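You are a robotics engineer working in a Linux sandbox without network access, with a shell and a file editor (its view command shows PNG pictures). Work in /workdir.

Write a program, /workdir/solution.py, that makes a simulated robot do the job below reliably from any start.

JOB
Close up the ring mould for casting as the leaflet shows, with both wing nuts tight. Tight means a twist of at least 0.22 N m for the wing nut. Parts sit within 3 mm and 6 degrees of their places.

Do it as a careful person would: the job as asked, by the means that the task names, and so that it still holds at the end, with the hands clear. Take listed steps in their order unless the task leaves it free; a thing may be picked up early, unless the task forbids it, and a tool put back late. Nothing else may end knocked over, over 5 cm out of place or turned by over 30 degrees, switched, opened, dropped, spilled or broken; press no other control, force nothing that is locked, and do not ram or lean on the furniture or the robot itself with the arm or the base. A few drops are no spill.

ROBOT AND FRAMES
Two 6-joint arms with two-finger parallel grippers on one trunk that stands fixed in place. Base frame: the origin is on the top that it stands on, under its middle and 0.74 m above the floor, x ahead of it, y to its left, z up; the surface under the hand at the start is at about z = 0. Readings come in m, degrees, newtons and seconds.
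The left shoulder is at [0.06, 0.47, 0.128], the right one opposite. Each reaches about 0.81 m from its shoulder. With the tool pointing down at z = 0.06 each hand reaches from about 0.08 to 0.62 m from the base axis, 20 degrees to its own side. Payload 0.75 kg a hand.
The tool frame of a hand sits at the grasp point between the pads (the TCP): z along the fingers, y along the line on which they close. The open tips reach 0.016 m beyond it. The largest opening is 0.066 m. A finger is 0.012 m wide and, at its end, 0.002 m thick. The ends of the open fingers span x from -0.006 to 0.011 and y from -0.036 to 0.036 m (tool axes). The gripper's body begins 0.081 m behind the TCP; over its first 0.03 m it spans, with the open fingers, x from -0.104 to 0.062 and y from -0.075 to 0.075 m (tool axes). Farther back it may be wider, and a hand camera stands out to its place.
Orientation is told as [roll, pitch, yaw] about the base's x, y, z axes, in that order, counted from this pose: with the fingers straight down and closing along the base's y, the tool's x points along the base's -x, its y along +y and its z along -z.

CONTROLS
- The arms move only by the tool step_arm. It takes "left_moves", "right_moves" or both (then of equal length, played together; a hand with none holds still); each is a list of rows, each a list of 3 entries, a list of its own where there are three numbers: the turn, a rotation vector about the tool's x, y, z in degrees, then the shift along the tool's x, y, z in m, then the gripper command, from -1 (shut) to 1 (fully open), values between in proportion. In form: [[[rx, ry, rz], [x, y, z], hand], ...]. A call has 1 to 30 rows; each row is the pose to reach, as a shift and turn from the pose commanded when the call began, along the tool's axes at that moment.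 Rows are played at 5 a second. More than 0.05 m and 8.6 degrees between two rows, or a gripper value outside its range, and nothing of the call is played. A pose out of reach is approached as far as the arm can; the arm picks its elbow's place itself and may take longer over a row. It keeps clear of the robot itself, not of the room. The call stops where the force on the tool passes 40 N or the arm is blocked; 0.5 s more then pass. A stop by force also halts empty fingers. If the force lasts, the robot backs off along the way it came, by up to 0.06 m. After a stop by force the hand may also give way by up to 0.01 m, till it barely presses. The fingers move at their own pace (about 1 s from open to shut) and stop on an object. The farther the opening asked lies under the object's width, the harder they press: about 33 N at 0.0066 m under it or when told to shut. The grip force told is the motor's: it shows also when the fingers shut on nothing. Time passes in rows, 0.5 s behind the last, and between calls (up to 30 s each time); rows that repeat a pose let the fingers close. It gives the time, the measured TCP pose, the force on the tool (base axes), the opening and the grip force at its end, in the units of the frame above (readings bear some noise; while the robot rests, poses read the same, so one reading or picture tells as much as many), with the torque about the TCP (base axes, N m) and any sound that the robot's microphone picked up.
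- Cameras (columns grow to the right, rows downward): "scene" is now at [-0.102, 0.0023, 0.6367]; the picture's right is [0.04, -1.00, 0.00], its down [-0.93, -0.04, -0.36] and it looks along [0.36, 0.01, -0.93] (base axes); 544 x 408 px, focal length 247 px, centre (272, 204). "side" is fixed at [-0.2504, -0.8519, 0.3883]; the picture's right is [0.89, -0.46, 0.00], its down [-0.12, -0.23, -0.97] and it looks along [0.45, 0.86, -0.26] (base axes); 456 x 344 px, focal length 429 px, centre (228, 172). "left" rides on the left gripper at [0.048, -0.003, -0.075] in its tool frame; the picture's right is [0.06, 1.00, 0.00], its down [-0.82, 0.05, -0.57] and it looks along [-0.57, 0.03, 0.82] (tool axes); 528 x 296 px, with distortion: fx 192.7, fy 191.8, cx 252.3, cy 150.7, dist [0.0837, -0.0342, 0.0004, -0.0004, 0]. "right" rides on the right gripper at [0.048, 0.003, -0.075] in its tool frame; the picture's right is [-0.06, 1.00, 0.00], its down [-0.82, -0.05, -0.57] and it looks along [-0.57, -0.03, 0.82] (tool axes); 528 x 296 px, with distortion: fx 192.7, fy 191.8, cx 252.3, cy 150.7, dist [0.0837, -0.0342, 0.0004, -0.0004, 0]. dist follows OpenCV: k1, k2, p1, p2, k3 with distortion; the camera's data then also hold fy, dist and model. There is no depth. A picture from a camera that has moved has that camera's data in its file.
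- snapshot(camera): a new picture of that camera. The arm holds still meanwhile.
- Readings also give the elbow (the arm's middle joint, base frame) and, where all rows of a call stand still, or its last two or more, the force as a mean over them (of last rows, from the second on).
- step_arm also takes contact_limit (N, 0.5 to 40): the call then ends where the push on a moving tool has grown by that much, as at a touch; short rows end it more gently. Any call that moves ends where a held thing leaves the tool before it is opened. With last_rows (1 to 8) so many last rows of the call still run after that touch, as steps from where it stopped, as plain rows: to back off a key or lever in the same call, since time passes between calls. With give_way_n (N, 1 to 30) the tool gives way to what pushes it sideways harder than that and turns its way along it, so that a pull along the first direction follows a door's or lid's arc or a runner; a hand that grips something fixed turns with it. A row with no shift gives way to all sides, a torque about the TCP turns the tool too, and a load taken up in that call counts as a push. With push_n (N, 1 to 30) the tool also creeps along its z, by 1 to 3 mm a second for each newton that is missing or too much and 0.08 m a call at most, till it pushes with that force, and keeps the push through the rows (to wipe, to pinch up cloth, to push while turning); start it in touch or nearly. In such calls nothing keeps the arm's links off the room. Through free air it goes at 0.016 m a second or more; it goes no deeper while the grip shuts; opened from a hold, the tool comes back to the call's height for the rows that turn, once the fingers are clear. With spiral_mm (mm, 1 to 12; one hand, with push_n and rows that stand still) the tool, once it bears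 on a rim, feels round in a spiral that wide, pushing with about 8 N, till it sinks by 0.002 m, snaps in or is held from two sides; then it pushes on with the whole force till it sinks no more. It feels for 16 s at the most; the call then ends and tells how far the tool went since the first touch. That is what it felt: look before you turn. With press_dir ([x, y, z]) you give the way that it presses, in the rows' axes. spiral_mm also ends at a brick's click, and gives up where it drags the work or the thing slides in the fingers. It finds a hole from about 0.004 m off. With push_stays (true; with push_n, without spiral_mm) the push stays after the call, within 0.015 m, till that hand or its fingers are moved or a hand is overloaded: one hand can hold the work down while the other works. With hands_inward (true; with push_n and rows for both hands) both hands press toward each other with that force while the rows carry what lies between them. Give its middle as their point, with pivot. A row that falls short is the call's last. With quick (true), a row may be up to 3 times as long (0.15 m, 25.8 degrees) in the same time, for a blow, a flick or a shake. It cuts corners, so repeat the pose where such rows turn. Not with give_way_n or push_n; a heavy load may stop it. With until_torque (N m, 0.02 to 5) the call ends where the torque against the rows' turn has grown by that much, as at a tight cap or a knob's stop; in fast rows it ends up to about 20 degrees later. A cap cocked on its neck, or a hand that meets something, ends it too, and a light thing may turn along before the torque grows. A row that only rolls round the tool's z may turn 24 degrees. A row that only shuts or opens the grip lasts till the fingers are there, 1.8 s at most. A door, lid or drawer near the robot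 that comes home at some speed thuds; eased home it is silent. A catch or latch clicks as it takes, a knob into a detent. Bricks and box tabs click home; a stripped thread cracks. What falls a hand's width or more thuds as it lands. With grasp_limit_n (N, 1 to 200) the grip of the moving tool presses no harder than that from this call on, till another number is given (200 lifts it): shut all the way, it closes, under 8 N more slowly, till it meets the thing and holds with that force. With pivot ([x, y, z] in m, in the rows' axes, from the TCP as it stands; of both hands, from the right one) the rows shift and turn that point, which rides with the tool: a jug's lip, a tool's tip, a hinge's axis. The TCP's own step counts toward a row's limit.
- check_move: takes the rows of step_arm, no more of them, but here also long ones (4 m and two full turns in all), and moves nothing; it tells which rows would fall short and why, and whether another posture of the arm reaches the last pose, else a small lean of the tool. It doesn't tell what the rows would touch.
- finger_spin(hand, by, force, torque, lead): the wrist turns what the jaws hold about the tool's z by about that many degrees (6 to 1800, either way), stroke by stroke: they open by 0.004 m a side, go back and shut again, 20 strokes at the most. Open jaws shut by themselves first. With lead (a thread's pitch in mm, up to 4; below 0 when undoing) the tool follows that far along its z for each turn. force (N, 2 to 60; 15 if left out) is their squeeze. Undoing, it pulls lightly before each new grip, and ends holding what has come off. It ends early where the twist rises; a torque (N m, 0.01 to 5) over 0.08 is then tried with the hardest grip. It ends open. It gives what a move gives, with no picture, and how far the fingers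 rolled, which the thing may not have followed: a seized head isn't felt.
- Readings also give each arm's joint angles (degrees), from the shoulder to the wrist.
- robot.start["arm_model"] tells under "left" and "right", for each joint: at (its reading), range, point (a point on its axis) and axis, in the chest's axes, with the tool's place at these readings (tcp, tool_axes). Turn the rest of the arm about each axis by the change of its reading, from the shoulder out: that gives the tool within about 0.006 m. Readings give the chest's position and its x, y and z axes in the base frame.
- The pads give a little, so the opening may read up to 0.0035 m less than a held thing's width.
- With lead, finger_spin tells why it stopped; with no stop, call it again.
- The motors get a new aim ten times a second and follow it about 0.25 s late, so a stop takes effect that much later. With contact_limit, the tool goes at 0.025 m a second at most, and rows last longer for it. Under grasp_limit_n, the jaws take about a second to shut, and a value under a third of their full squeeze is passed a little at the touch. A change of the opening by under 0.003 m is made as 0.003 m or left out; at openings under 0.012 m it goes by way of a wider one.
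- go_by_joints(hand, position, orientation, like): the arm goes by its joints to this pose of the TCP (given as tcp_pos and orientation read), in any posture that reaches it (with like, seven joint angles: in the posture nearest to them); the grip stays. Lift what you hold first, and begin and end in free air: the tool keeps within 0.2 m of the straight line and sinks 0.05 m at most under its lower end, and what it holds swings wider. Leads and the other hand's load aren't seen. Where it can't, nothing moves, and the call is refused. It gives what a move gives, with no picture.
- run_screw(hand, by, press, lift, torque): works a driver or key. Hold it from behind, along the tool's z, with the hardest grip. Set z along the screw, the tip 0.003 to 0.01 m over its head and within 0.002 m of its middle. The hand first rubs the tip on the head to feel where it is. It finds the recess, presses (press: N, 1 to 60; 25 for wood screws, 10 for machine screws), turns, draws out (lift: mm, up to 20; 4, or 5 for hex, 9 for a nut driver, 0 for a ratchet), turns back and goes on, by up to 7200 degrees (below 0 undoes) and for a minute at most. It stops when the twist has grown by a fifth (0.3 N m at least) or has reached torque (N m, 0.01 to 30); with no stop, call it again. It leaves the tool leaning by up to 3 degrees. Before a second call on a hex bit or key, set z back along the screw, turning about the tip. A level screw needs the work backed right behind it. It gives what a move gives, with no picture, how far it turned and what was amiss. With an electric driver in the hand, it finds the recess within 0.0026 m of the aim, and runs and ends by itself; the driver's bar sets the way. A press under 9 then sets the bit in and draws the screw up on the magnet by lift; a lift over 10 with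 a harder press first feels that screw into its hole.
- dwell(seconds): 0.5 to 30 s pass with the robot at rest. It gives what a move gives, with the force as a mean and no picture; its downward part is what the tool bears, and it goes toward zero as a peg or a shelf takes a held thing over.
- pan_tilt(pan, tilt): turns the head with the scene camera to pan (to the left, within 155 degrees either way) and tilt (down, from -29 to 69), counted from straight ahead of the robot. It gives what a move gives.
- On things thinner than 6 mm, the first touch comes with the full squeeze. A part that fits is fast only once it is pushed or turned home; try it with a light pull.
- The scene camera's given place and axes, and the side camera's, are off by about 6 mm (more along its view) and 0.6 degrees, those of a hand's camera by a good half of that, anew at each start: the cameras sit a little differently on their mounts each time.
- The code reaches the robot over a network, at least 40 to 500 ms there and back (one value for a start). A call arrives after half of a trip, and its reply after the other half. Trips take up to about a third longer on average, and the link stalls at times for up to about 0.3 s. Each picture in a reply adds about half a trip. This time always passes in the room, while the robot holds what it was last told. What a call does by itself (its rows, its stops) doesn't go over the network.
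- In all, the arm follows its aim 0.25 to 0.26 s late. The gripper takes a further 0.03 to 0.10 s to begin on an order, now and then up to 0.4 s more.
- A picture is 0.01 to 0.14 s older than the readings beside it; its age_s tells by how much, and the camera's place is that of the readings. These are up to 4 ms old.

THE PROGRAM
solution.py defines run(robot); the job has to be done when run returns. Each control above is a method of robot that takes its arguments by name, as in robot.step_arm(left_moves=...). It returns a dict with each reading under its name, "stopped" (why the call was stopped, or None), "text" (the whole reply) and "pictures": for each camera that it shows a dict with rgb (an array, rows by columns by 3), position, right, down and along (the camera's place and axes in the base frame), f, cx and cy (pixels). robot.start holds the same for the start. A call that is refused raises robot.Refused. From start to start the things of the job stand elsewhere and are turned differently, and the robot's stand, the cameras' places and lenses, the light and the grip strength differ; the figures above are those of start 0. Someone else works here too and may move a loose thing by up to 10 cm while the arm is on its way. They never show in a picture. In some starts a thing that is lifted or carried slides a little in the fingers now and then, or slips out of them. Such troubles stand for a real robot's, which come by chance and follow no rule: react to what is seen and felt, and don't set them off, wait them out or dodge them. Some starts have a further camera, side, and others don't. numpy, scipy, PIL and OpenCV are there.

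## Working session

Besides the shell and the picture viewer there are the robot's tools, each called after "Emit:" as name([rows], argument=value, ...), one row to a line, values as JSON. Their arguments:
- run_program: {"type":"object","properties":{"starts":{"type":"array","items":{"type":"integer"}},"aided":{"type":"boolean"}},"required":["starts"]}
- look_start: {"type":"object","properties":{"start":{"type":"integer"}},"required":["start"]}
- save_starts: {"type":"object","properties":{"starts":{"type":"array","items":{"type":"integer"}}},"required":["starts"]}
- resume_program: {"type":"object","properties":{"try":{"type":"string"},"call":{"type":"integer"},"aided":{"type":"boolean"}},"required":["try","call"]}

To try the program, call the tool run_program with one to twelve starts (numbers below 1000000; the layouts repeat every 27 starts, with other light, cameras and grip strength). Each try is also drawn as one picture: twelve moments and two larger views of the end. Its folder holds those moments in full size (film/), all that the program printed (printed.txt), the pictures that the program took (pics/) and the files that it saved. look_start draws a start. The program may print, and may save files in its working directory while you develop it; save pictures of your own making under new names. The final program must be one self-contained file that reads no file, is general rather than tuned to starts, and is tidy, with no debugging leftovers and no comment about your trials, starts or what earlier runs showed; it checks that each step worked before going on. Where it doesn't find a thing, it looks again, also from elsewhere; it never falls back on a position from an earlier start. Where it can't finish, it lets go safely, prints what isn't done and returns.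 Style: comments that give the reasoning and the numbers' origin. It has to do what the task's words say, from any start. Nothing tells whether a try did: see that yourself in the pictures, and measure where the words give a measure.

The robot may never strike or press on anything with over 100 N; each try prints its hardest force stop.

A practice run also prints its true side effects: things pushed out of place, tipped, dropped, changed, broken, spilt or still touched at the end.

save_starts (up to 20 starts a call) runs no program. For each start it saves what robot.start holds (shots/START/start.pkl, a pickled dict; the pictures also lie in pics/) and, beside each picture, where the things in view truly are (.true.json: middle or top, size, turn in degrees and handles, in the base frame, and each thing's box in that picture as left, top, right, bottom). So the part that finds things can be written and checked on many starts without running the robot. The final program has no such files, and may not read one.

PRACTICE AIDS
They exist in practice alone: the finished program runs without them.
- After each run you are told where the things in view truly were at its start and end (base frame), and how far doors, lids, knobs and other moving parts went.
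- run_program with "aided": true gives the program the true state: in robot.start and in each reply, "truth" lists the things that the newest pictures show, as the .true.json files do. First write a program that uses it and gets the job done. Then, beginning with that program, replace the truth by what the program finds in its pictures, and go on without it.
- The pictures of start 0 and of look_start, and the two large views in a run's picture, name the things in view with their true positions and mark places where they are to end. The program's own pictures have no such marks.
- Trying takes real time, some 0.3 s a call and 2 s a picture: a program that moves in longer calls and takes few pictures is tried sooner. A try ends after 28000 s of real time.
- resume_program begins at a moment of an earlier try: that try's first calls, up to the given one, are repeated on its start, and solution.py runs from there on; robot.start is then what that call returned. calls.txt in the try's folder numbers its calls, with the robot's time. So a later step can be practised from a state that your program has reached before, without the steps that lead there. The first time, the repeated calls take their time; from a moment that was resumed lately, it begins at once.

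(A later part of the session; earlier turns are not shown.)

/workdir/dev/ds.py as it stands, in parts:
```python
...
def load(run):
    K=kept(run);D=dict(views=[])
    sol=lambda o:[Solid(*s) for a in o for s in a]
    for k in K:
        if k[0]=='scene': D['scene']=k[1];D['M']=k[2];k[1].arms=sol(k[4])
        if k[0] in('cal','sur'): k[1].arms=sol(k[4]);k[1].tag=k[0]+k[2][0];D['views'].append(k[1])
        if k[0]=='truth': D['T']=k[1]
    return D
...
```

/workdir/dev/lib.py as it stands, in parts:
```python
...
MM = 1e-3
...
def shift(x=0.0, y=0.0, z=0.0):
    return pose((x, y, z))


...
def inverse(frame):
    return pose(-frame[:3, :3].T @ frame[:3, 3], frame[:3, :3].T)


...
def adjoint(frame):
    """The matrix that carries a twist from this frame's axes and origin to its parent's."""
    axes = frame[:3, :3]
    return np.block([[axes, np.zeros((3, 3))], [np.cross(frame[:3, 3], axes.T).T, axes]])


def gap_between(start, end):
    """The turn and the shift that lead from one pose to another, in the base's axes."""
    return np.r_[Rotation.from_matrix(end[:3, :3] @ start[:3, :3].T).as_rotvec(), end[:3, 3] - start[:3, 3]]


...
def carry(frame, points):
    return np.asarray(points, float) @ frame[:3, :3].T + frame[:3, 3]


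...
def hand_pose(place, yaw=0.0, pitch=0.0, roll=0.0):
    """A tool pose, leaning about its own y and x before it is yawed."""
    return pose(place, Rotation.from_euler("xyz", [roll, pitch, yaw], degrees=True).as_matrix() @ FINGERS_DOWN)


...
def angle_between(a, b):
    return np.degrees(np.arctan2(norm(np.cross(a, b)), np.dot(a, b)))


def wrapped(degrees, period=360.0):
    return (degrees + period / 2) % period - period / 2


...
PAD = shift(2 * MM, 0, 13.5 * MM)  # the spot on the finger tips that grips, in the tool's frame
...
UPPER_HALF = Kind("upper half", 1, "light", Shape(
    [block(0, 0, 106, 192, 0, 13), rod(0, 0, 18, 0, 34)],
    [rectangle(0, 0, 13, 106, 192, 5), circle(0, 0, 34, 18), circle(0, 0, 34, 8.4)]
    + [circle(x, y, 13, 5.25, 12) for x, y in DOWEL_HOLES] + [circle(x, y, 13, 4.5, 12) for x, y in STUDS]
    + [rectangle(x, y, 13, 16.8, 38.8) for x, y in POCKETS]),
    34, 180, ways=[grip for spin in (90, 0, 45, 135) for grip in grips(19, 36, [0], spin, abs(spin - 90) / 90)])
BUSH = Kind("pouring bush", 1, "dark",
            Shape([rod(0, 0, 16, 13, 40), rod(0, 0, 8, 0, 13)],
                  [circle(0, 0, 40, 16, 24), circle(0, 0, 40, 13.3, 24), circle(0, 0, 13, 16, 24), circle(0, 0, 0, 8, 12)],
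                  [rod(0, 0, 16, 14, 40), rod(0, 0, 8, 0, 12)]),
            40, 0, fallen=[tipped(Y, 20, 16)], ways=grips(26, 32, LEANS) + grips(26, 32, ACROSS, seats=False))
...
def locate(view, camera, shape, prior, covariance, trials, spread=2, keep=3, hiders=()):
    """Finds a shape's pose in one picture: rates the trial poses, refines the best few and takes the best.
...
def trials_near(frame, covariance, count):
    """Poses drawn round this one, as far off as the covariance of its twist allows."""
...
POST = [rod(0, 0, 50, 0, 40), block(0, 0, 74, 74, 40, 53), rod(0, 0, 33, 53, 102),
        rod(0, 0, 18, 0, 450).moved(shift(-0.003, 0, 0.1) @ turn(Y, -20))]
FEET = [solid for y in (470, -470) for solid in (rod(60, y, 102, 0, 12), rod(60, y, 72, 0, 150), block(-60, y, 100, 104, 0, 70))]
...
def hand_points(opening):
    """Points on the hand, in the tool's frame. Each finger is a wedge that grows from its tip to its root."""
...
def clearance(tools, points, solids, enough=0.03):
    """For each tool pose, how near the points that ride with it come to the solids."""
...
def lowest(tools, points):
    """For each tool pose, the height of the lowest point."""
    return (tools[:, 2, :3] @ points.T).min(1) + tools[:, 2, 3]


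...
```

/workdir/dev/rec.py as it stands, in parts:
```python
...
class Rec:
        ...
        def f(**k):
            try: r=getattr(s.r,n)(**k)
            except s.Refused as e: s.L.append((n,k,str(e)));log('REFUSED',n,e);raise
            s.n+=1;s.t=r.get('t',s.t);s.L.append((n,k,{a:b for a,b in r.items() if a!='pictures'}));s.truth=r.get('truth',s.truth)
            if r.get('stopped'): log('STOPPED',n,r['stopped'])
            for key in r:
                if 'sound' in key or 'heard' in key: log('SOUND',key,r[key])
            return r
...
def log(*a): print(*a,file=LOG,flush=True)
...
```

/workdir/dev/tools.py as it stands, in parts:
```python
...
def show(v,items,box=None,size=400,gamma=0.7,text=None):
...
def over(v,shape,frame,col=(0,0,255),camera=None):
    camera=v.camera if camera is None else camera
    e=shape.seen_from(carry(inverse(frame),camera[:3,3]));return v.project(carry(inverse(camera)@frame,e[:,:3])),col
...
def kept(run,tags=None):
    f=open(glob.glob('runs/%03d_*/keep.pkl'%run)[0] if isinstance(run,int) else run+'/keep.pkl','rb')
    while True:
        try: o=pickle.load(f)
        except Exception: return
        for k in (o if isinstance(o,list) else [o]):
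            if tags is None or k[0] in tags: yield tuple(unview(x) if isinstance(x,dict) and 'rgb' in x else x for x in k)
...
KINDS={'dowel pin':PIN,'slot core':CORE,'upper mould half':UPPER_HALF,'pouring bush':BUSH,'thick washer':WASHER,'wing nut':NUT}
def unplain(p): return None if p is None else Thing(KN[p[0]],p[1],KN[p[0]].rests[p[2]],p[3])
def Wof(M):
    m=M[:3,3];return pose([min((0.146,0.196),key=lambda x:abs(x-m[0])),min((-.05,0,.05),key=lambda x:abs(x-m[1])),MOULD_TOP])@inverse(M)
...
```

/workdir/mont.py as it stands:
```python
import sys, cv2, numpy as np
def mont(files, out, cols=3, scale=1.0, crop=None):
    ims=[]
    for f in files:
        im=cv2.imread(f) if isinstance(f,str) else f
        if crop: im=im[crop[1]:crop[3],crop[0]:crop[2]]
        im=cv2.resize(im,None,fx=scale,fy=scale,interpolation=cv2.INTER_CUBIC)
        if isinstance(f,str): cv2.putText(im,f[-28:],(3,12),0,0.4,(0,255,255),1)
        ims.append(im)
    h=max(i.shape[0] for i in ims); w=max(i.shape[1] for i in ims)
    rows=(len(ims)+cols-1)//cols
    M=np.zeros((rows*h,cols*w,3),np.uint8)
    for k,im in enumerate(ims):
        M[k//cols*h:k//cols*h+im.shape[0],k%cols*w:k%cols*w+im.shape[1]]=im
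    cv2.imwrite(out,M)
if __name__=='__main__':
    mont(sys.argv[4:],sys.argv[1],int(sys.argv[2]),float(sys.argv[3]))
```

```bash
cd /workdir; head -c 3500 runs/029_start4/log.txt
```

```text
right hand would fall short: row 23, 24, 25, 26, 27, 28 (row 23: the arm would meet the robot's body; short by 0.012 m and 0.0 degrees; no clear posture reaches the last pose from here)
right hand would fall short: row 25, 26, 27, 28 (row 25: the arm would meet the robot's body; short by 0.004 m and 0.0 degrees; no clear posture reaches the last pose from here)
right hand would fall short: row 17, 18, 19, 20, 21, 22, 23, 24, 25, 26, 27, 28 (row 17: the arm would meet the robot's body; short by 0.005 m and 0.0 degrees; no clear posture reaches the last pose from here)
right hand would fall short: row 17, 18, 19, 20, 21, 22, 23, 24, 25, 26, 27, 28 (row 17: the arm would meet the robot's body; short by 0.01 m and 0.0 degrees; no clear posture reaches the last pose from here)
right hand would fall short: row 27, 28 (row 27: the arm would meet the robot's body; short by 0.01 m and 0.0 degrees; no clear posture reaches the last pose from here)
right hand would fall short: row 19, 20, 21, 22, 23, 24, 25, 26, 27, 28 (row 19: the arm would meet the robot's body; short by 0.006 m and 0.0 degrees; no clear posture reaches the last pose from here)
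right hand would fall short: row 26, 27, 28 (row 26: the arm would meet the robot's body; short by 0.012 m and 0.0 degrees; no clear posture reaches the last pose from here)
right hand would fall short: row 1, 2, 3, 4, 5, 6, 26, 27, 28 (row 1: the arm would meet the robot's body; short by 0.015 m and 6.0 degrees; no clear posture reaches the last pose from here)
right hand would fall short: row 26, 27, 28 (row 26: the arm would meet the robot's body; short by 0.009 m and 0.0 degrees; no clear posture reaches the last pose from here)
right hand would fall short: row 20, 21, 22, 23, 24, 25, 26, 27, 28 (row 20: the arm would meet the robot's body; short by 0.004 m and 0.0 degrees; no clear posture reaches the last pose from here)
right hand would fall short: row 5, 6, 7, 8, 9, 10, 11, 12, 13, 14, 15, 16, 17, 18, 19, 20, 21, 22, 23, 24, 25, 26, 27, 28 (row 5: joint 6 at its end (1 is at the shoulder); short by 0.004 m and 14.0 degrees; no clear posture reaches the last pose from here)
right hand would fall short: row 19, 20, 21, 22, 23, 24, 25, 26, 27, 28 (row 19: the arm would meet the robot's body; short by 0.005 m and 0.0 degrees; no clear posture reaches the last pose from here)
END t 16.7 calls 681 real 362 cpu 8 MB 154
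```

```bash
cd /workdir; cat > dev/t53.py <<'E'
from tools import *
import re
D=pickle.load(open('runs/029_start4/cm.pkl','rb'));R=[]
for post,az,yaw,lean,z,op,rows,text in D:
    m=re.search(r"row (\d+): the arm would meet the robot's body; short by ([\d.]+) m",text)
    if m and int(m[1])>6:
        i=int(m[1])-1;d=rows[i-1][:3,3]-rows[i][:3,3];d/=norm(d)
        R.append((post,az,yaw,lean,z,op,shift(*d*min(float(m[2]),.007 if post else .01))@rows[i]))
if __name__=='__main__':
  for post in (0,1):
    Q=[r for r in R if r[0]==post];T=np.array([r[6] for r in Q]);c=np.array([0,0]) if post else np.array([.06,-.47])
    g=np.array([clearance(r[6][None],hand_points(r[5]),POST if post else FEET,.2)[0] for r in Q])*1e3
    print(post,len(Q),np.percentile(g,[0,5,25,50,75,95,100]))
    for lean in (0,-15,15,-40,40):
      for z in (.018,.1):
        o=sorted((round(wrapped(r[2]-r[1])),round(norm(r[6][:2,3]-c)*1e3),round(x)) for r,x in zip(Q,g) if r[3]==lean and abs(r[4]-z)<.02)
        print(' ',lean,z,' '.join('%d:%d(%d)'%a for a in o[::1+len(o)//22]))
E
python3 dev/t53.py
```

```text
0 435 [-30.02 -11.92   9.05  17.08  27.25  36.49  47.04]
  0 0.018 -160:150(-20) -133:169(25) -109:180(15) -88:175(25) -67:166(13) -46:167(28) -28:164(35) -19:150(18) -8:146(13) 0:136(4) 31:156(27) 47:175(31) 50:178(35) 82:174(22) 90:170(18) 98:176(24) 118:180(27) 136:167(18) 167:160(-30)
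  0 0.1 -135:138(12) -115:147(9) -102:140(12) -79:140(12) -75:150(12) -71:150(12) -50:149(14) -34:139(22) -28:138(22) 1:120(20) 18:130(20) 30:120(12) 35:130(15) 39:136(15) 63:146(11) 71:140(3) 89:150(12) 121:147(12) 161:110(8) 172:110(15)
  -15 0.018 -169:135(2) -143:150(6) -130:164(31) -107:160(11) -96:180(13) -77:170(16) -50:180(16) -27:174(26) 1:177(23) 21:190(39) 33:185(34) 66:185(22) 80:189(36) 86:170(19) 94:176(25) 138:146(7) 148:137(-6) 162:137(-8)
  -15 0.1 -142:138(28) -85:150(6) -73:136(3) -43:130(-3) 33:130(2) 44:140(3) 76:139(3) 103:144(10) 111:150(17) 134:128(12) 135:139(22) 156:130(36)
  15 0.018 -164:190(-23) -159:186(-22) -104:176(21) -97:190(24) -90:184(34) -63:165(23) -51:160(31) -47:166(30) -35:140(16) -9:120(6) 6:124(11) 22:127(6) 46:170(13) 139:178(18) 162:194(-21)
  15 0.1 -163:134(14) -159:127(6) -120:134(-9) -114:146(3) -110:146(3) -107:140(1) -103:144(3) -71:150(17) -68:150(17) -33:137(38) -28:125(30) 16:130(37) 35:140(36) 47:149(31) 52:144(23) 71:150(17) 99:137(3) 135:130(-8)
  -40 0.018 -157:127(4) -126:140(3) -120:154(19) -105:164(29) -88:186(37) -86:184(2) -57:210(30) -47:218(30) 32:200(8) 40:220(31) 75:200(43) 114:159(28) 125:150(13) 153:138(14)
  -40 0.1 -119:140(30) -76:140(-8) -66:148(-15) -63:146(-19) 9:140(-27) 10:140(-27) 25:150(-11) 50:140(-19) 88:150(6) 98:150(17) 115:150(33) 117:139(27) 118:150(36)
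  40 0.018 -153:254(16) -111:204(37) -83:174(31) -67:154(13) -41:130(-2) -24:127(0) -20:138(16) -15:120(0) -5:124(13) 6:110(-4) 43:134(-2) 51:150(19) 72:164(19) 82:204(17) 94:180(24) 120:204(28) 125:235(-4)
  40 0.1 -149:156(-17) -63:150(36) -17:115(24) -16:110(19) 55:149(45) 62:145(33) 105:124(-20) 136:150(-18) 140:154(-11) 149:159(-16)
1 207 [-15.06 -10.17  -5.03  -2.     1.49   9.91  22.5 ]
  0 0.018 -178:130(0) -150:102(-6) -129:102(4) -98:109(-3) -70:109(-6) -15:77(-2) 3:79(-2) 28:79(-2) 39:88(7) 56:108(4) 115:102(-10) 161:109(1) 173:128(-3) 179:122(-2)
  0 0.1 -153:58(1) -151:123(-2) -143:130(-9) -142:123(-10) -132:59(1) -122:64(8) -105:93(-2) -64:102(-2) -17:67(-3) 4:58(-3) 24:53(1) 85:71(-3) 152:87(-3) 162:74(1)
  -15 0.018 -148:79(-4) -143:79(7) -120:99(7) -96:102(-5) -82:106(-5) -67:116(-4) 2:116(1) 93:102(-6) 93:102(-6) 98:102(-5) 128:93(10) 155:67(-1) 156:73(1) 176:109(-5)
  -15 0.1 -175:93(-3) -23:63(-1) 103:87(-1)
  15 0.018 -121:108(-13) -120:116(-7) -31:74(3) 67:105(4) 92:108(-3) 97:106(-5) 105:115(0) 141:107(1) 144:102(0) 155:81(-5) 171:155(-5)
  15 0.1 -172:151(-1) -149:116(-5) -111:114(-3) 44:64(10) 100:99(-6)
  -40 0.018 -176:53(-8) -131:81(12) -17:144(0) -7:157(-9) -4:148(-10) 86:102(-6) 92:106(4) 99:102(9) 101:100(10) 104:99(6) 131:81(-1) 133:81(0) 155:67(1) 157:67(0) 167:53(-7) 170:52(-9) 170:58(-3)
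  -40 0.1 -41:102(-7) 93:80(-7) 102:71(7) 110:71(-1)
  40 0.018 -143:140(-9) -52:88(2) -48:85(7) -22:65(-5) -16:60(-8) -14:59(-4) 21:64(-6) 74:101(19) 136:141(-10) 138:142(-8) 150:151(1)
  40 0.1 -97:74(-2) -92:74(-3) 144:116(-3) 170:172(-5)
```

```bash
cd /workdir; cat > dev/t54.py <<'E'
from t53 import *
Q=[r for r in R if not r[0]];C=np.array([carry(r[6],hand_points(r[5])) for r in Q])
rad=np.hypot(C[...,0]-.06,C[...,1]+.47);zz=C[...,2]
def gap(r,h): 
    a,b=rad-r*MM,zz-h*MM;return (np.hypot(np.maximum(a,0),np.maximum(b,0))+np.minimum(np.maximum(a,b),0)).min(1)*1e3
out=[]
for r1,h1,r2,h2 in itertools.product((95,100,105,110,115),(70,80,90,100,110,120,130),(60,72,80,90),(150,170,190)):
    g=np.minimum(gap(r1,h1),gap(r2,h2));p=np.percentile(g,[10,25,50,75,90,97,100]);out.append((p[5]-p[2],r1,h1,r2,h2,p.round()))
for o in sorted(out,key=lambda o:o[0])[:10]: print(o)
E
python3 dev/t54.py
```

```text
(np.float64(12.343733237123809), 115, 80, 80, 150, array([-12.,  -6.,   0.,   5.,  11.,  12.,  27.]))
(np.float64(13.515765887074817), 110, 80, 80, 150, array([-9., -3.,  2.,  7., 12., 16., 31.]))
(np.float64(13.960581166659704), 115, 100, 90, 170, array([-21., -14.,  -9.,  -4.,   0.,   5.,  23.]))
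(np.float64(13.980464536177925), 110, 80, 72, 150, array([-8., -1.,  3.,  9., 14., 17., 31.]))
(np.float64(14.051767705932894), 105, 70, 72, 150, array([-4.,  3., 10., 15., 19., 24., 40.]))
(np.float64(14.16720524908067), 115, 90, 90, 170, array([-21., -12.,  -7.,  -2.,   2.,   7.,  23.]))
(np.float64(14.221278014561092), 110, 90, 80, 150, array([-11.,  -7.,  -1.,   4.,  10.,  13.,  28.]))
(np.float64(14.22726178662334), 115, 70, 72, 150, array([-8., -2.,  4., 12., 16., 19., 31.]))
(np.float64(14.552772396124125), 115, 80, 80, 170, array([-17.,  -8.,  -3.,   3.,   8.,  12.,  27.]))
(np.float64(14.932490091384054), 110, 70, 72, 150, array([-7.,  1.,  7., 13., 17., 22., 36.]))
```

```bash
cd /workdir; awk '/PLAN pouring/{f=1} /PLAN washer/{f=0} f' runs/028_start20/log.txt | grep -v -E "HITCH|CHECKP|surveyed|take_in" | cut -c1-185
```

```text
PLAN pouring bush left -8.5 lean 48 cost 3.2 open 46 bushL(80,288)0.74 -> [192.25   1.39  43.96] 1.1s call 246
  again [-0.04 -0.18  1.91  2.14  0.15 -0.53] sh 0.80 mk 0.23 from plan [-0.04 -0.18  1.91  2.34  0.78 -0.47] T[-2.1  0.3  0.5] tilt 90 yaw 67.0
  REACH BLOCKED [-0.09  0.   -0.44 -3.78 -1.78  2.54] [-11.8   1.6  19.1]
PLAN pouring bush left -8.6 lean 48 cost 3.2 open 46 bushL(79,289)0.84 -> [192.25   1.39  43.96] 1.0s call 259
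  again [ 0.15  0.28  0.97  2.11  0.67 -2.48] sh 0.61 mk 0.35 from plan [ 0.16  0.27  3.04  3.3   1.41 -2.59] T[-1.6 -0.6  2.4] tilt 90 yaw 67.0
  REACH BLOCKED [-0.46 -0.07 -0.53 -4.95 -1.48  2.73] [-12.1   2.1  20. ]
PLAN pouring bush left -9.0 lean 55 cost 3.7 open 46 bushL(79,290)0.85 -> [192.25   1.39  43.96] 0.9s call 273
  again [-0.03 -0.15  3.64  3.39 -0.84 -0.66] sh 0.88 mk 0.27 from plan [-0.03 -0.15  3.64  3.87  0.32 -0.61] T[-2.   0.2  0.6] tilt 90 yaw 67.0
  REACH BLOCKED [-0.14 -0.04 -0.54 -3.69 -1.05  2.28] [-10.   -0.1  18.6]
PLAN pouring bush left -9.1 lean 55 cost 3.7 open 46 bushL(79,290)0.86 -> [192.25   1.39  43.96] 0.9s call 284
  again [ 0.09  0.16  0.6   2.13  0.87 -2.48] sh 0.65 mk 0.33 from plan [ 0.09  0.16  3.36  3.2   1.17 -2.55] T[-1.4 -0.8  2.4] tilt 90 yaw 67.0
  REACH BLOCKED [-0.49  0.03 -0.29 -3.11 -1.44  2.4 ] [-10.4   2.7  21.9]
PLAN pouring bush left -9.4 lean 40 cost 2.7 open 46 bushL(79,290)0.86 -> [192.25   1.39  43.96] 1.2s call 297
  again [-0.02 -0.07  2.78  3.24 -1.48 -0.28] sh 0.86 mk 0.27 from plan [-0.02 -0.07  2.78  3.61 -0.59 -0.25] T[-1.9  0.5  0.2] tilt 90 yaw 67.0
  REACH BLOCKED [  2.62   2.54   0.96 -25.92   0.98  23.31] [-1.1 -0.5  2.9]
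PLAN pouring bush left -9.1 lean 33 cost 2.2 open 46 bushL(79,289)0.88 -> [192.25   1.39  43.96] 1.0s call 308
  again [ 0.03  0.15  0.23 -5.01  1.93  1.05] sh 0.52 mk 0.23 from plan [ 0.03  0.15  0.23 -4.94  1.99  1.  ] T[ 6.1 -2.2 -1.1] tilt 90 yaw 67.0
  REACH BLOCKED [  2.19   2.13   0.78 -31.24   2.84  19.67] [-1.9 -0.6  2.3]
PLAN pouring bush left -12.5 lean 48 cost 3.2 open 46 bushL(79,289)0.86 -> [192.25   1.39  43.96] 1.0s call 319
  again [-0.04 -0.16  3.73  3.19 -0.52 -0.34] sh 0.79 mk 0.24 from plan [-0.04 -0.16  3.73  3.67  0.68 -0.28] T[-2.   0.1  0.3] tilt 90 yaw 67.0
  REACH BLOCKED [-0.16 -0.08 -0.83 -4.25 -1.46  2.32] [-10.9   0.7  17.6]
PLAN pouring bush left -12.6 lean 48 cost 3.2 open 46 bushL(79,289)0.83 -> [192.25   1.39  43.96] 1.0s call 330
  again [ 0.13  0.25  2.41  1.76  0.57 -2.3 ] sh 0.63 mk 0.35 from plan [ 0.14  0.25  5.94  3.34  2.23 -2.4 ] T[-1.9 -0.7  2.3] tilt 90 yaw 67.0
  REACH BLOCKED [-0.57 -0.06 -0.47 -4.29 -0.73  2.56] [-10.4   1.2  16.5]
PLAN pouring bush left -13.0 lean 55 cost 3.7 open 46 bushL(78,290)0.85 -> [192.25   1.39  43.96] 1.2s call 344
  again [-0.05 -0.2   3.08  3.3  -1.02 -0.46] sh 0.79 mk 0.25 from plan [-0.05 -0.2   3.08  3.68 -0.02 -0.38] T[-1.7  0.2  0.4] tilt 90 yaw 67.0
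  REACH BLOCKED [-0.18 -0.19 -0.35 -3.49 -0.73  2.27] [-7.9  1.1 17.6]
PLAN pouring bush left -13.1 lean 55 cost 3.7 open 46 bushL(78,289)0.85 -> [192.25   1.39  43.96] 0.8s call 355
  again [ 0.09  0.15  0.14  1.89  0.61 -2.36] sh 0.76 mk 0.36 from plan [ 0.09  0.14  1.75  3.48  1.1  -2.42] T[-1.6 -0.7  2.3] tilt 90 yaw 67.0
  reached [-0.36  0.06  0.02 -3.   -1.14  2.48] [-7.8  1.1 15.4]
  picked 0.0308 32.5 hold [ 0.06  0.11  0.14 -0.05  0.04  0.81]
  sight left [ 0.05  0.18  0.05  0.02  0.25 -0.11] sh 0.87 mk 0.23
  hold [0. 0. 0. 0. 0. 0.] 0.0308 T[ 1.7  2.  -0.1] tilt 0 yaw 90.0
  lined 3 [-0.44  0.59  1.87]
  hold [-0.  0. -0.  0.  0.  0.] 0.0308 T[ 1.   2.1 -0.6] tilt 0 yaw 90.0
  BLOCKED [-0.08 -0.2  14.59] [-3.   3.4  4.5]
  sight left [-0.08  0.08  0.07  0.26 -0.08  0.18] sh 0.82 mk 0.22
  hold [-0.  0.  0.  0.  0.  0.] 0.0308 T[ 1.4  2.1 -0.3] tilt 0 yaw 90.0
  lined 3 [-0.15  0.04  2.12]
  hold [0. 0. 0. 0. 0. 0.] 0.0308 T[ 1.5  1.8 -1. ] tilt 1 yaw 90.0
  lowered [-1.71 -0.98  1.01] [-2.8  2.5  4.6]
  sight left [-0.09  0.28  0.06 -0.27 -0.3   0.13] sh 0.90 mk 0.26
  seat [-0.07 -0.21  0.07 -0.58  0.09  0.18] sh 0.63 mk 0.18 T[0. 1. 0.] tilt 0 yaw 90.0 t 809.1
  sight left [-0.02  0.05  0.07  0.03  0.28 -0.13] sh 0.93 mk 0.35
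  seat [-0.42 -0.24 -0.01 -0.06  0.55 -0.92] sh 0.83 mk 0.46 T[0. 1. 0.] tilt 0 yaw 90.0 t 813.4
```

```bash
cd /workdir; awk '/PLAN dowel/{f=1} /PLAN slot/{f=0} /PLAN pouring/{f=1} /PLAN washer/{f=0} f' runs/028_start7/log.txt | grep -v -E "CHECKP|surveyed|take_in" | cut -c1-185
```

```text
PLAN dowel pin left -5.5 lean 0 cost 0.0 open 24 pin(134,228)0.94 -> [181.22  30.08  11.98] 0.2s call 87
  again [ 0.06  0.02  0.01  0.2   0.13 -0.15] sh 0.72 mk 0.14 from plan [ 0.06  0.02  0.01  0.26  0.   -0.15] T[-0.1  0.6  0.1] tilt 0 yaw 0.0
  reached [ 0.15 -0.15 -0.45 -0.7  -0.35 -0.08] [ 0.7 -1.1  1.9]
  picked 0.0086 29.6 hold [ 0.04  0.05 -0.45 -0.81 -0.01 -0.3 ]
  sight left [-0.04  0.13  0.02  0.02 -0.31 -0.32] sh 1.00 mk 0.14
  hold [-0.   -0.   -0.    0.   -0.   -0.25] 0.0086 T[-0.1  0.2  0.6] tilt 0 yaw 30.0
  lined 7 [-0.19 -0.25  1.55]
  hold [ 0.    0.   -0.    0.   -0.    0.25] 0.0086 T[ 0.2 -0.1  0.3] tilt 0 yaw 30.0
  lowered [-0.18  0.06 -0.29] [-0.8  0.2  5.5]
  sight left [-0.05 -0.05  0.01  0.14 -0.07  0.08] sh 1.00 mk 0.13
  seat [ 0.16  0.01  0.01  0.03 -0.18 -0.14] sh 0.75 mk -0.00 T[ 0. -0. -0.] tilt 0 yaw 30.0 t 315.9
PLAN dowel pin right -24.4 lean 70 cost 4.7 open 24 pinL(67,-26)0.71 -> [  93.86 -208.      5.  ] STOPOVER 56.4s call 131
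  again [-0.02  0.07  7.24  0.24 -1.99  0.45] sh 0.49 mk 0.06 from plan [-0.02  0.08 12.28  0.53 -6.07  0.47] T[ 0.3  2.8 -0.5] tilt 90 yaw -89.0
  reached [ 0.14  0.16 -0.16 -0.55  0.43  0.54] [-0.6  1.5  2.8]
  picked 0.0084 29.6 hold [ 0.17 -0.13  0.28 -0.87  0.06 -0.02]
  hold [ 0.  0. -0.  0.  0. -2.] 0.0084 T[ 2.  -0.5  0.2] tilt 91 yaw 58.0
  lined 3 [ 0.4  -0.27  2.05]
  hold [ 0. -0. -0.  0.  0. -2.] 0.0084 T[ 1.8 -0.6  1.7] tilt 90 yaw 60.0
  lowered [ 0.43 -0.8  -1.6 ] [-1.1  0.   8.8]
  set down
PLAN dowel pin right -9.8 lean 48 cost 3.2 open 24 pinL(80,-200)1.00 -> [ 107.94 -128.25   11.98] 1.5s call 152
  again [-0.01  0.02 -1.19 -0.02 -0.59 -0.13] sh 0.80 mk 0.15 from plan [-0.01  0.02 -0.42  3.94  0.26 -0.13] T[-0.7  1.3  0.1] tilt 90 yaw 60.0
  reached [ 0.19  0.09  0.09  0.16 -0.23  0.17] [0.  1.  2.5]
  picked 0.0087 29.8 hold [-0.02  0.08  0.06 -0.55  0.02 -0.43]
  sight right [-0.17 -0.25  0.13  0.02 -0.39  0.04] sh 0.92 mk 0.40
  hold [-0.  -0.   0.   0.   0.   0.5] 0.0087 T[2.1 0.7 0.3] tilt 178 yaw -108.0
  lined 3 [ 0.7  -0.37  1.86]
  hold [-0.    0.    0.   -0.    0.   -0.25] 0.0087 T[1.1 1.  0.6] tilt 177 yaw -108.0
  BLOCKED [ 0.96  1.15 11.44] [-0.4 -1.5 10.8]
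  sight right [-0.11 -0.05 -0.04 -0.16 -0.1   0.23] sh 0.92 mk 0.41
  hold [-0.   0.   0.  -0.  -0.   0.5] 0.0087 T[ 2.4  0.2 -0.4] tilt 178 yaw -109.0
  lined 7 [-0.14  0.44  2.04]
  hold [-0.   0.  -0.   0.   0.  -0.5] 0.0087 T[ 1.4 -0.1  0.6] tilt 177 yaw -108.0
  BLOCKED [ 0.76  1.19 11.36] [-2.8 -1.5 10.1]
  sight right [-0.04 -0.01 -0.03 -0.09 -0.14  0.07] sh 0.93 mk 0.42
  hold [-0.  -0.  -0.  -0.   0.   0.5] 0.0087 T[ 2.   0.7 -0.4] tilt 178 yaw -108.0
  lined 7 [ 0.1  -0.43  0.6 ]
  hold [ 0.  -0.  -0.  -0.   0.  -0.5] 0.0087 T[1.3 0.4 0.7] tilt 177 yaw -108.0
  BLOCKED [ 0.48  0.7  11.32] [-0.8 -3.1 10.8]
  sight right [ 0.02 -0.01  0.   -0.17 -0.12  0.03] sh 0.92 mk 0.40
  hold [-0.   0.   0.  -0.   0.   0.5] 0.0087 T[2.1 0.3 0.2] tilt 178 yaw -108.0
  lined 7 [0.45 0.36 2.45]
  hold [-0.    0.   -0.   -0.    0.   -0.25] 0.0087 T[ 1.7  0.3 -0. ] tilt 178 yaw -108.0
  lowered [-0.35 -0.29  2.  ] [-3.8 -4.9 14. ]
  sight right [-0.02 -0.1   0.   -0.07 -0.02 -0.12] sh 0.91 mk 0.36
  seat [ 0.06 -0.18  0.   -0.12 -0.03 -0.49] sh 0.39 mk 0.17 T[ 0.  0. -0.] tilt 180 yaw -108.0 t 491.8
PLAN pouring bush left -5.5 lean 0 cost 0.0 open 46 bush(266,176)0.81 -> [144.58 -49.08  43.98] 0.4s call 365
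  again [ 0.04 -0.03  0.02 -0.49  0.07  0.93] sh 0.77 mk 0.19 from plan [ 0.04 -0.03  0.02 -0.49  0.07  0.93] T[-2.1 -0.6  0.1] tilt 6 yaw -103.0
  reached [-0.02  0.02 -0.24 -0.33 -0.36 -0.12] [ 0.1 -1.4  1.3]
  picked 0.0308 30.5 hold [ 0.02  0.01  0.05  0.55 -0.01 -1.41]
  sight left [ 0.04  0.04  0.02  0.5   0.47 -0.66] sh 0.81 mk 0.26
  hold [-0.  -0.   0.   0.  -0.   0.5] 0.0308 T[ 2.7 -0.7 -1.4] tilt 6 yaw 46.0
  lined 7 [-0.59  0.37  1.04]
  hold [-0. -0.  0.  0.  0.  0.] 0.0308 T[ 3.6 -0.1 -1. ] tilt 6 yaw 47.0
  BLOCKED [-0.56  0.13 15.02] [ 0.4 -1.2 10.5]
  sight left [ 0.05  0.06 -0.04  0.52  0.36 -0.53] sh 0.84 mk 0.26
  hold [-0.    0.   -0.    0.    0.   -0.25] 0.0308 T[ 3.2 -0.7 -1.6] tilt 6 yaw 47.0
  lined 3 [-0.19 -0.66  2.03]
  hold [ 0. -0. -0.  0.  0.  0.] 0.0308 T[ 3.5 -1.1 -1.2] tilt 6 yaw 47.0
  BLOCKED [-0.51 -0.98 15.21] [-1.1  2.9  5.4]
  sight left [ 0.04  0.06 -0.04  0.6   0.36 -0.41] sh 0.88 mk 0.26
  hold [ 0. -0. -0.  0.  0.  0.] 0.0308 T[ 3.5 -1.  -0.9] tilt 6 yaw 47.0
  lined 3 [-0.03  0.19  3.21]
  hold [-0.  0. -0.  0.  0.  0.] 0.0308 T[ 2.9 -0.6 -1.3] tilt 6 yaw 47.0
  BLOCKED [-0.12 -0.58 15.26] [ 0.7 -2.6 11.5]
  sight left [-0.09  0.07 -0.07  0.49  0.16 -0.39] sh 0.87 mk 0.25
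  hold [ 0. -0. -0.  0.  0. -0.] 0.0308 T[ 3.4 -0.9 -1. ] tilt 6 yaw 47.0
  lined 7 [-0.55  0.14  1.22]
  hold [-0. -0. -0.  0.  0.  0.] 0.0308 T[ 2.9 -1.2 -1.2] tilt 6 yaw 47.0
  BLOCKED [-0.65  0.15 15.22] [-1.2  2.2  5.3]
  sight left [-0.01  0.06 -0.06  0.4   0.4  -0.5 ] sh 0.87 mk 0.27
  hold [ 0.    0.    0.   -0.    0.    0.25] 0.0308 T[ 2.8 -0.6 -2.2] tilt 6 yaw 47.0
  lined 3 [ 0.52 -0.33  3.55]
  hold [-0.   0.   0.   0.  -0.  -0.5] 0.0308 T[ 3.8 -0.4 -1.1] tilt 6 yaw 47.0
  BLOCKED [ 0.23 -1.02 15.11] [-0.4 -3.3 11.1]
  sight left [-0.04  0.06 -0.08  0.37  0.09 -0.36] sh 0.88 mk 0.25
  hold [-0.   -0.   -0.    0.    0.    0.25] 0.0308 T[ 3.5 -1.1 -1.4] tilt 6 yaw 47.0
  lined 3 [-0.07 -0.08  1.59]
  hold [-0.  0.  0.  0. -0.  0.] 0.0308 T[ 3.2 -1.5 -1.5] tilt 6 yaw 47.0
  BLOCKED [-0.19 -0.24 15.48] [ 1.8 -2.7 11.4]
HITCH in insert : the pouring bush doesn't go into its seat t 807.4 call 434
  hold [ 0.    0.    0.    0.    0.   -0.25] 0.0308 T[-1.2  2.1 -0.5] tilt 6 yaw -149.0
  lined 3 [-0.11 -0.22  2.85]
  hold [-0.   -0.   -0.    0.    0.    0.25] 0.0308 T[-1.2  1.6 -0.8] tilt 6 yaw -148.0
  lowered [-0.28 -0.21  1.77] [ 1.2 -3.7 10.8]
  set down
PLAN pouring bush right -5.1 lean 0 cost 0.0 open 46 bush(260,-40)1.00 -> [144.58 -49.08  43.98] 0.3s call 446
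  again [ 0.06  0.09  0.   -0.46  1.17 -0.34] sh 0.94 mk 0.34 from plan [ 0.06  0.09  0.   -4.04  3.98 -0.34] T[ 0.5 -0.5  0.3] tilt 0 yaw -148.0
  reached [-0.1  -0.08 -0.    0.79 -0.14  0.3 ] [0.4 0.1 2.2]
  picked 0.0308 30.0 hold [ 0.05  0.08  0.1   0.09 -0.02 -2.  ]
  sight right [ 0.12 -0.06  0.06  0.5   0.4  -0.79] sh 0.84 mk 0.28
  hold [ 0.  -0.   0.   0.  -0.   1.5] 0.0308 T[ 0.9 -0.9 -0.4] tilt 0 yaw 46.0
  lined 7 [ 0.5  -0.04  1.18]
  hold [ 0.  0.  0.  0. -0.  0.] 0.0308 T[ 1.  -0.8 -0.8] tilt 1 yaw 47.0
  lowered [-0.04  0.76  0.79] [-0.7 -0.3  8.7]
  sight right [ 0.11  0.03  0.06  0.12  0.2  -0.47] sh 0.91 mk 0.37
  seat [-0.03  0.11  0.12  0.24  0.08 -0.19] sh 0.92 mk 0.48 T[ 1. -0.  0.] tilt 0 yaw 47.0 t 890.5
```

```bash
cd /workdir; cat > dev/t55.py <<'E'
from tools import *
S,L=pickle.load(open('runs/028_start20/log.pkl','rb'))
for i in (252,253,254,255,256,362,363,364):
    n,k,r=L[i]
    if n=='step_arm':
        ro,pi,ya=r['left_orientation'];T=hand_pose(r['left_tcp_pos'],ya,pi,ro);print(i,r['left_tcp_pos'],'closing',T[:3,1],'z',T[:3,2],'low',lowest(T[None],hand_points(.046))*1e3,r['left_contact_force'],r['left_torque'])
def fit(v,lens,kind,hold,pivot,slide,count):
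    a=adjoint(inverse(hold)@PAD);d=a@np.diag(np.r_[np.radians([0.5,pivot,0.5]),np.array([slide,0.2,slide])*MM]**2)@a.T
    return locate(v,lens,kind.shape,hold,d,trials_near(hold,d,count),spread=1,keep=5)
ims=[]
for run in sorted(glob.glob('runs/028_*')):
  last=None
  for _,v,lens,held,b,tool,T,M,_ in kept(run,('held',)):
    h=unplain(held);kind=h.kind
    if kind is UPPER_HALF: continue
    def E(fr):
        c=carry(Wof(M)@tool@fr,Z*kind.height/2);t=min([t for t in T if KINDS.get(t['name']) is kind],key=lambda t:norm(t['centre']-c),default=None)
        x=tool[:3,0]*[1,1,0];x/=norm(x)
        return (np.nan,np.nan) if t is None else (((t['centre']-c)@x*1e3).round(1),((t['centre']-c)[2]*1e3).round(1))
    first=last is None or last[0] is not kind or norm(last[1]-tool[:3,3])>.04;last=kind,tool[:3,3]
    if not first: continue
    f0=fit(v,lens,kind,h.frame,.5,.3,50);f=fit(v,lens,kind,h.frame,4,1.5,1500)
    print(run[-2:],kind.name[-5:],'lean %2.0f'%angle_between(tool[:3,2],-Z),'prior %5.1f %5.1f'%E(h.frame),'fit %5.1f %5.1f'%E(f.frame),'piv %5.1f'%np.degrees(gap_between(h.frame,f.frame)[1]),'%.2f %.2f | %.2f %.2f'%(f0.share,f0.mark,f.share,f.mark))
    if angle_between(tool[:3,2],-Z)>28 or (kind is BUSH and '7' in run[-1]): ims.append(show(v,[over(v,kind.shape,h.frame,camera=lens),over(v,kind.shape,f.frame,(0,255,0),lens)],None,300,text=run[-2:]))
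mont(ims,'v/a.png',4)
E
python3 dev/t55.py | sort -k2,2 -s
```

```text
t1  bush lean  0 prior  -0.6  -0.5 fit   0.1   0.0 piv  -0.5 0.85 0.20 | 0.86 0.20
11  bush lean  0 prior   2.4   1.0 fit   2.0   0.7 piv  -0.6 0.92 0.25 | 0.92 0.26
16  bush lean  0 prior   1.5   0.0 fit   1.6  -0.0 piv  -0.5 0.94 0.18 | 0.96 0.19
20  bush lean 55 prior   2.4  -0.1 fit   2.8  -0.2 piv   0.1 0.90 0.44 | 0.94 0.45
t4  bush lean 40 prior   1.1   0.4 fit   0.8   0.9 piv   0.3 0.92 0.43 | 0.93 0.43
t7  bush lean  0 prior  -2.8  -1.4 fit   0.2   0.2 piv  -6.6 0.67 0.09 | 0.94 0.18
t7  bush lean  0 prior  -2.1  -0.5 fit   0.9   0.6 piv  -6.5 0.59 0.05 | 0.98 0.18
t7  bush lean  0 prior  -1.1  -0.4 fit  -0.3   0.4 piv  -0.3 0.87 0.17 | 0.87 0.18
t1  core lean  0 prior   0.4   2.6 fit  -0.0   1.3 piv  -0.8 0.63 0.20 | 0.68 0.22
t1  core lean  0 prior   0.4   0.4 fit   0.3   0.4 piv  -7.0 0.92 0.22 | 0.74 0.24
t1  core lean  0 prior  -0.3   0.9 fit  -1.1  -0.3 piv   1.3 0.78 0.26 | 0.78 0.23
t1  core lean  0 prior  -0.5   0.9 fit  -0.8   0.5 piv  -6.4 0.86 0.25 | 0.82 0.25
11  core lean  0 prior  -0.1   0.1 fit   1.1   1.0 piv   0.5 0.88 0.28 | 0.88 0.27
11  core lean  0 prior   0.7  -0.3 fit   0.8   0.5 piv   0.2 0.91 0.32 | 0.88 0.32
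11  core lean  0 prior  -0.3   0.1 fit   0.7   1.0 piv   0.6 0.82 0.31 | 0.88 0.34
11  core lean  1 prior   0.8   0.3 fit   1.4   1.0 piv  -0.4 0.89 0.35 | 0.94 0.36
16  core lean  0 prior  -0.8  -0.9 fit  -0.5   0.3 piv   0.7 0.74 0.31 | 0.77 0.31
16  core lean  0 prior  -0.6  -0.6 fit   0.5   0.9 piv   0.6 0.54 0.25 | 0.88 0.27
16  core lean  0 prior  -0.9   0.5 fit   0.4   1.4 piv  -1.0 0.69 0.28 | 0.79 0.29
16  core lean 48 prior   0.3   0.9 fit  -0.2   1.8 piv  -0.1 1.00 0.34 | 0.96 0.34
16  core lean  0 prior  -0.6   0.0 fit   0.9   1.9 piv  -0.5 0.62 0.27 | 0.82 0.29
20  core lean  0 prior   0.3  -0.1 fit   0.4   0.4 piv   5.7 0.62 0.18 | 0.79 0.23
20  core lean  0 prior   1.1   2.2 fit   1.0   1.2 piv   0.4 0.69 0.25 | 0.69 0.26
20  core lean  0 prior  -0.9   1.0 fit  -0.3   1.0 piv   1.0 0.82 0.19 | 0.84 0.18
20  core lean  0 prior   0.3  -0.3 fit   1.6   0.7 piv  -0.1 0.71 0.28 | 0.80 0.28
t4  core lean  0 prior   0.6   0.3 fit   0.4   0.1 piv  -6.5 0.67 0.23 | 0.73 0.26
t4  core lean  0 prior   1.2   0.9 fit   0.9   1.0 piv  -0.9 0.66 0.20 | 0.62 0.20
t4  core lean  0 prior   0.1   0.4 fit   0.5   0.4 piv  -1.7 0.93 0.17 | 0.97 0.18
t4  core lean  1 prior   1.1   2.0 fit   1.2   1.7 piv  -0.4 0.84 0.26 | 0.81 0.26
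t7  core lean  0 prior   0.1  -0.3 fit   0.3   0.3 piv   0.3 0.78 0.23 | 0.84 0.21
t7  core lean  1 prior   1.1  -0.2 fit   1.5   0.3 piv  -0.5 0.83 0.19 | 0.89 0.18
t7  core lean  0 prior   0.1  -1.0 fit   0.7   0.2 piv   2.7 0.89 0.23 | 0.89 0.24
t7  core lean 15 prior   0.7   2.5 fit   2.2   2.0 piv  -7.4 0.56 0.22 | 0.84 0.19
256 [0.0512, 0.2913, 0.0584] closing [0.27 0.82 0.51] z [ 0.77  0.13 -0.62] low [31.86] [0.5, 0.4, -4.6] [-0.02, 0.07, -0.13]
252 [0.0738, 0.2927, 0.0402] closing [0.27 0.82 0.51] z [ 0.78  0.12 -0.62] low [13.73] [-1.1, -0.4, 1.9] [0.08, -0.05, 0.11]
253 [0.0791, 0.2925, 0.0363] closing [0.27 0.82 0.51] z [ 0.77  0.13 -0.62] low [9.75] [-1.8, -0.7, 2.5] [0.07, -0.09, 0.07]
362 [0.0795, 0.2964, 0.0305] closing [-0.29 -0.81 -0.51] z [ 0.7   0.18 -0.69] low [6.] [-7.8, 1.1, 15.4] [-0.09, 0.14, -0.02]
254 [0.0809, 0.2924, 0.0341] closing [0.28 0.82 0.5 ] z [ 0.78  0.12 -0.62] low [7.64] [-11.8, 1.6, 19.1] [-0.08, 0.29, 0.01]
255 [0.0809, 0.2924, 0.0341] closing [0.28 0.82 0.5 ] z [ 0.78  0.12 -0.62] low [7.64] [-11.2, 1.5, 18.5] [-0.11, 0.26, -0.04]
364 [0.0817, 0.2974, 0.0689] closing [-0.29 -0.81 -0.51] z [ 0.69  0.19 -0.69] low [44.2] [-0.1, 0.8, -5.0] [-0.1, 0.07, -0.08]
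363 [0.0819, 0.2972, 0.0286] closing [-0.29 -0.81 -0.51] z [ 0.7   0.18 -0.69] low [4.03] [-2.3, -1.1, 3.9] [0.07, -0.08, 0.1]
t1 asher lean  0 prior   1.3   1.6 fit   1.8   2.2 piv  -7.5 0.60 0.23 | 0.62 0.27
t1 asher lean 15 prior   0.1  -0.3 fit   1.2   2.3 piv  -4.7 0.65 0.28 | 0.91 0.30
11 asher lean  0 prior  -0.6   3.0 fit   0.2   3.4 piv   0.3 0.68 0.26 | 0.71 0.29
11 asher lean 15 prior   0.2   1.2 fit   0.2   2.5 piv  -3.1 0.86 0.38 | 0.89 0.37
16 asher lean  0 prior   0.4   1.7 fit   0.9   3.3 piv -10.1 0.71 0.29 | 0.51 0.36
16 asher lean  0 prior   0.5   2.1 fit   1.2   2.8 piv -10.4 0.65 0.24 | 0.54 0.29
20 asher lean  0 prior  -0.9   1.3 fit   0.0   2.3 piv  -6.4 0.41 0.24 | 0.47 0.24
20 asher lean  0 prior   1.3   2.2 fit   3.0   3.9 piv  -0.7 0.46 0.26 | 0.78 0.31
t4 asher lean  0 prior   0.6   0.7 fit   2.6   3.2 piv  -3.0 0.43 0.23 | 0.56 0.29
t4 asher lean 15 prior   0.2  -0.0 fit   1.5   3.2 piv  -4.4 0.57 0.33 | 0.92 0.35
t7 asher lean  0 prior  -0.0   2.0 fit   0.4   3.2 piv  -9.7 0.70 0.27 | 0.54 0.28
t7 asher lean  0 prior  -0.1  -0.6 fit   1.4   1.4 piv   3.4 0.47 0.22 | 0.78 0.24
t1 g nut lean  0 prior  -0.0   0.1 fit  -0.1   0.0 piv  -1.0 0.72 0.18 | 0.67 0.19
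t1 g nut lean 15 prior   0.0  -0.2 fit   0.1   0.7 piv  -1.3 0.81 0.27 | 0.81 0.27
t1 g nut lean  0 prior   0.2  -0.7 fit  -0.1  -0.6 piv   5.1 0.47 0.05 | 0.67 0.05
11 g nut lean  0 prior   0.6  -0.0 fit   1.5   0.6 piv   4.7 0.61 0.08 | 0.67 0.09
11 g nut lean  0 prior  -0.4   0.8 fit  -1.5  -0.8 piv   1.5 0.84 0.29 | 0.69 0.31
11 g nut lean  0 prior  -1.3  -0.2 fit  -1.2  -0.2 piv   2.5 0.64 0.02 | 0.67 0.02
16 g nut lean  0 prior  -1.2  -0.6 fit  -1.5  -1.5 piv   3.4 0.69 0.14 | 0.74 0.12
16 g nut lean  0 prior  -1.2  -0.3 fit  -1.3  -1.3 piv   0.3 0.64 0.11 | 0.64 0.10
20 g nut lean  0 prior   0.0   1.1 fit   0.3   1.3 piv   4.0 0.56 0.08 | 0.59 0.09
20 g nut lean  1 prior  -0.9   0.3 fit  -0.2   0.5 piv   3.2 0.53 0.04 | 0.69 0.05
t4 g nut lean  0 prior  -0.4   0.4 fit  -0.5  -0.5 piv  -0.1 0.76 0.12 | 0.78 0.11
t7 g nut lean  0 prior  -0.0   0.1 fit  -0.7  -1.5 piv   1.3 0.63 0.14 | 0.74 0.12
t7 g nut lean  0 prior   0.1  -1.5 fit  -0.2  -1.7 piv  -0.6 0.69 0.11 | 0.73 0.13
t1 l pin lean  0 prior   0.6  -0.3 fit   0.7  -0.3 piv  -0.8 0.81 -0.00 | 0.81 -0.00
t1 l pin lean 15 prior  -0.6   0.9 fit  -0.2   1.4 piv  -0.2 1.00 0.28 | 1.00 0.28
11 l pin lean  0 prior   0.5  -0.1 fit   0.0   0.2 piv   0.9 0.94 0.05 | 0.94 0.05
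11 l pin lean  0 prior   0.1   1.1 fit   0.1   0.7 piv  -0.3 0.78 0.04 | 0.78 0.04
16 l pin lean  0 prior  -0.6  -0.3 fit  -0.8   0.1 piv   1.1 0.93 0.10 | 0.93 0.11
16 l pin lean  0 prior   1.5   1.2 fit   1.1   1.3 piv   1.2 0.87 0.06 | 0.87 0.06
20 l pin lean  0 prior  -0.7  -0.3 fit  -0.7  -0.1 piv  -0.7 0.81 0.04 | 0.88 0.05
20 l pin lean  0 prior  -1.7  -0.6 fit  -1.6   0.0 piv   1.2 0.76 0.01 | 0.78 0.03
t4 l pin lean  0 prior   0.6  -0.9 fit   0.5  -0.3 piv   1.2 0.88 0.02 | 0.94 0.03
t4 l pin lean  0 prior  -1.1  -0.6 fit  -1.1  -0.4 piv   1.2 0.93 -0.03 | 0.93 -0.02
t7 l pin lean  0 prior  -0.0   0.6 fit  -0.1   0.9 piv   0.8 0.88 0.05 | 0.88 0.05
t7 l pin lean 20 prior   2.0   0.2 fit   0.3  -0.1 piv   1.6 0.68 -0.05 | 0.92 0.01
t7 l pin lean 48 prior  -2.2   0.3 fit   0.4   0.6 piv   2.7 0.59 0.19 | 0.96 0.27
```

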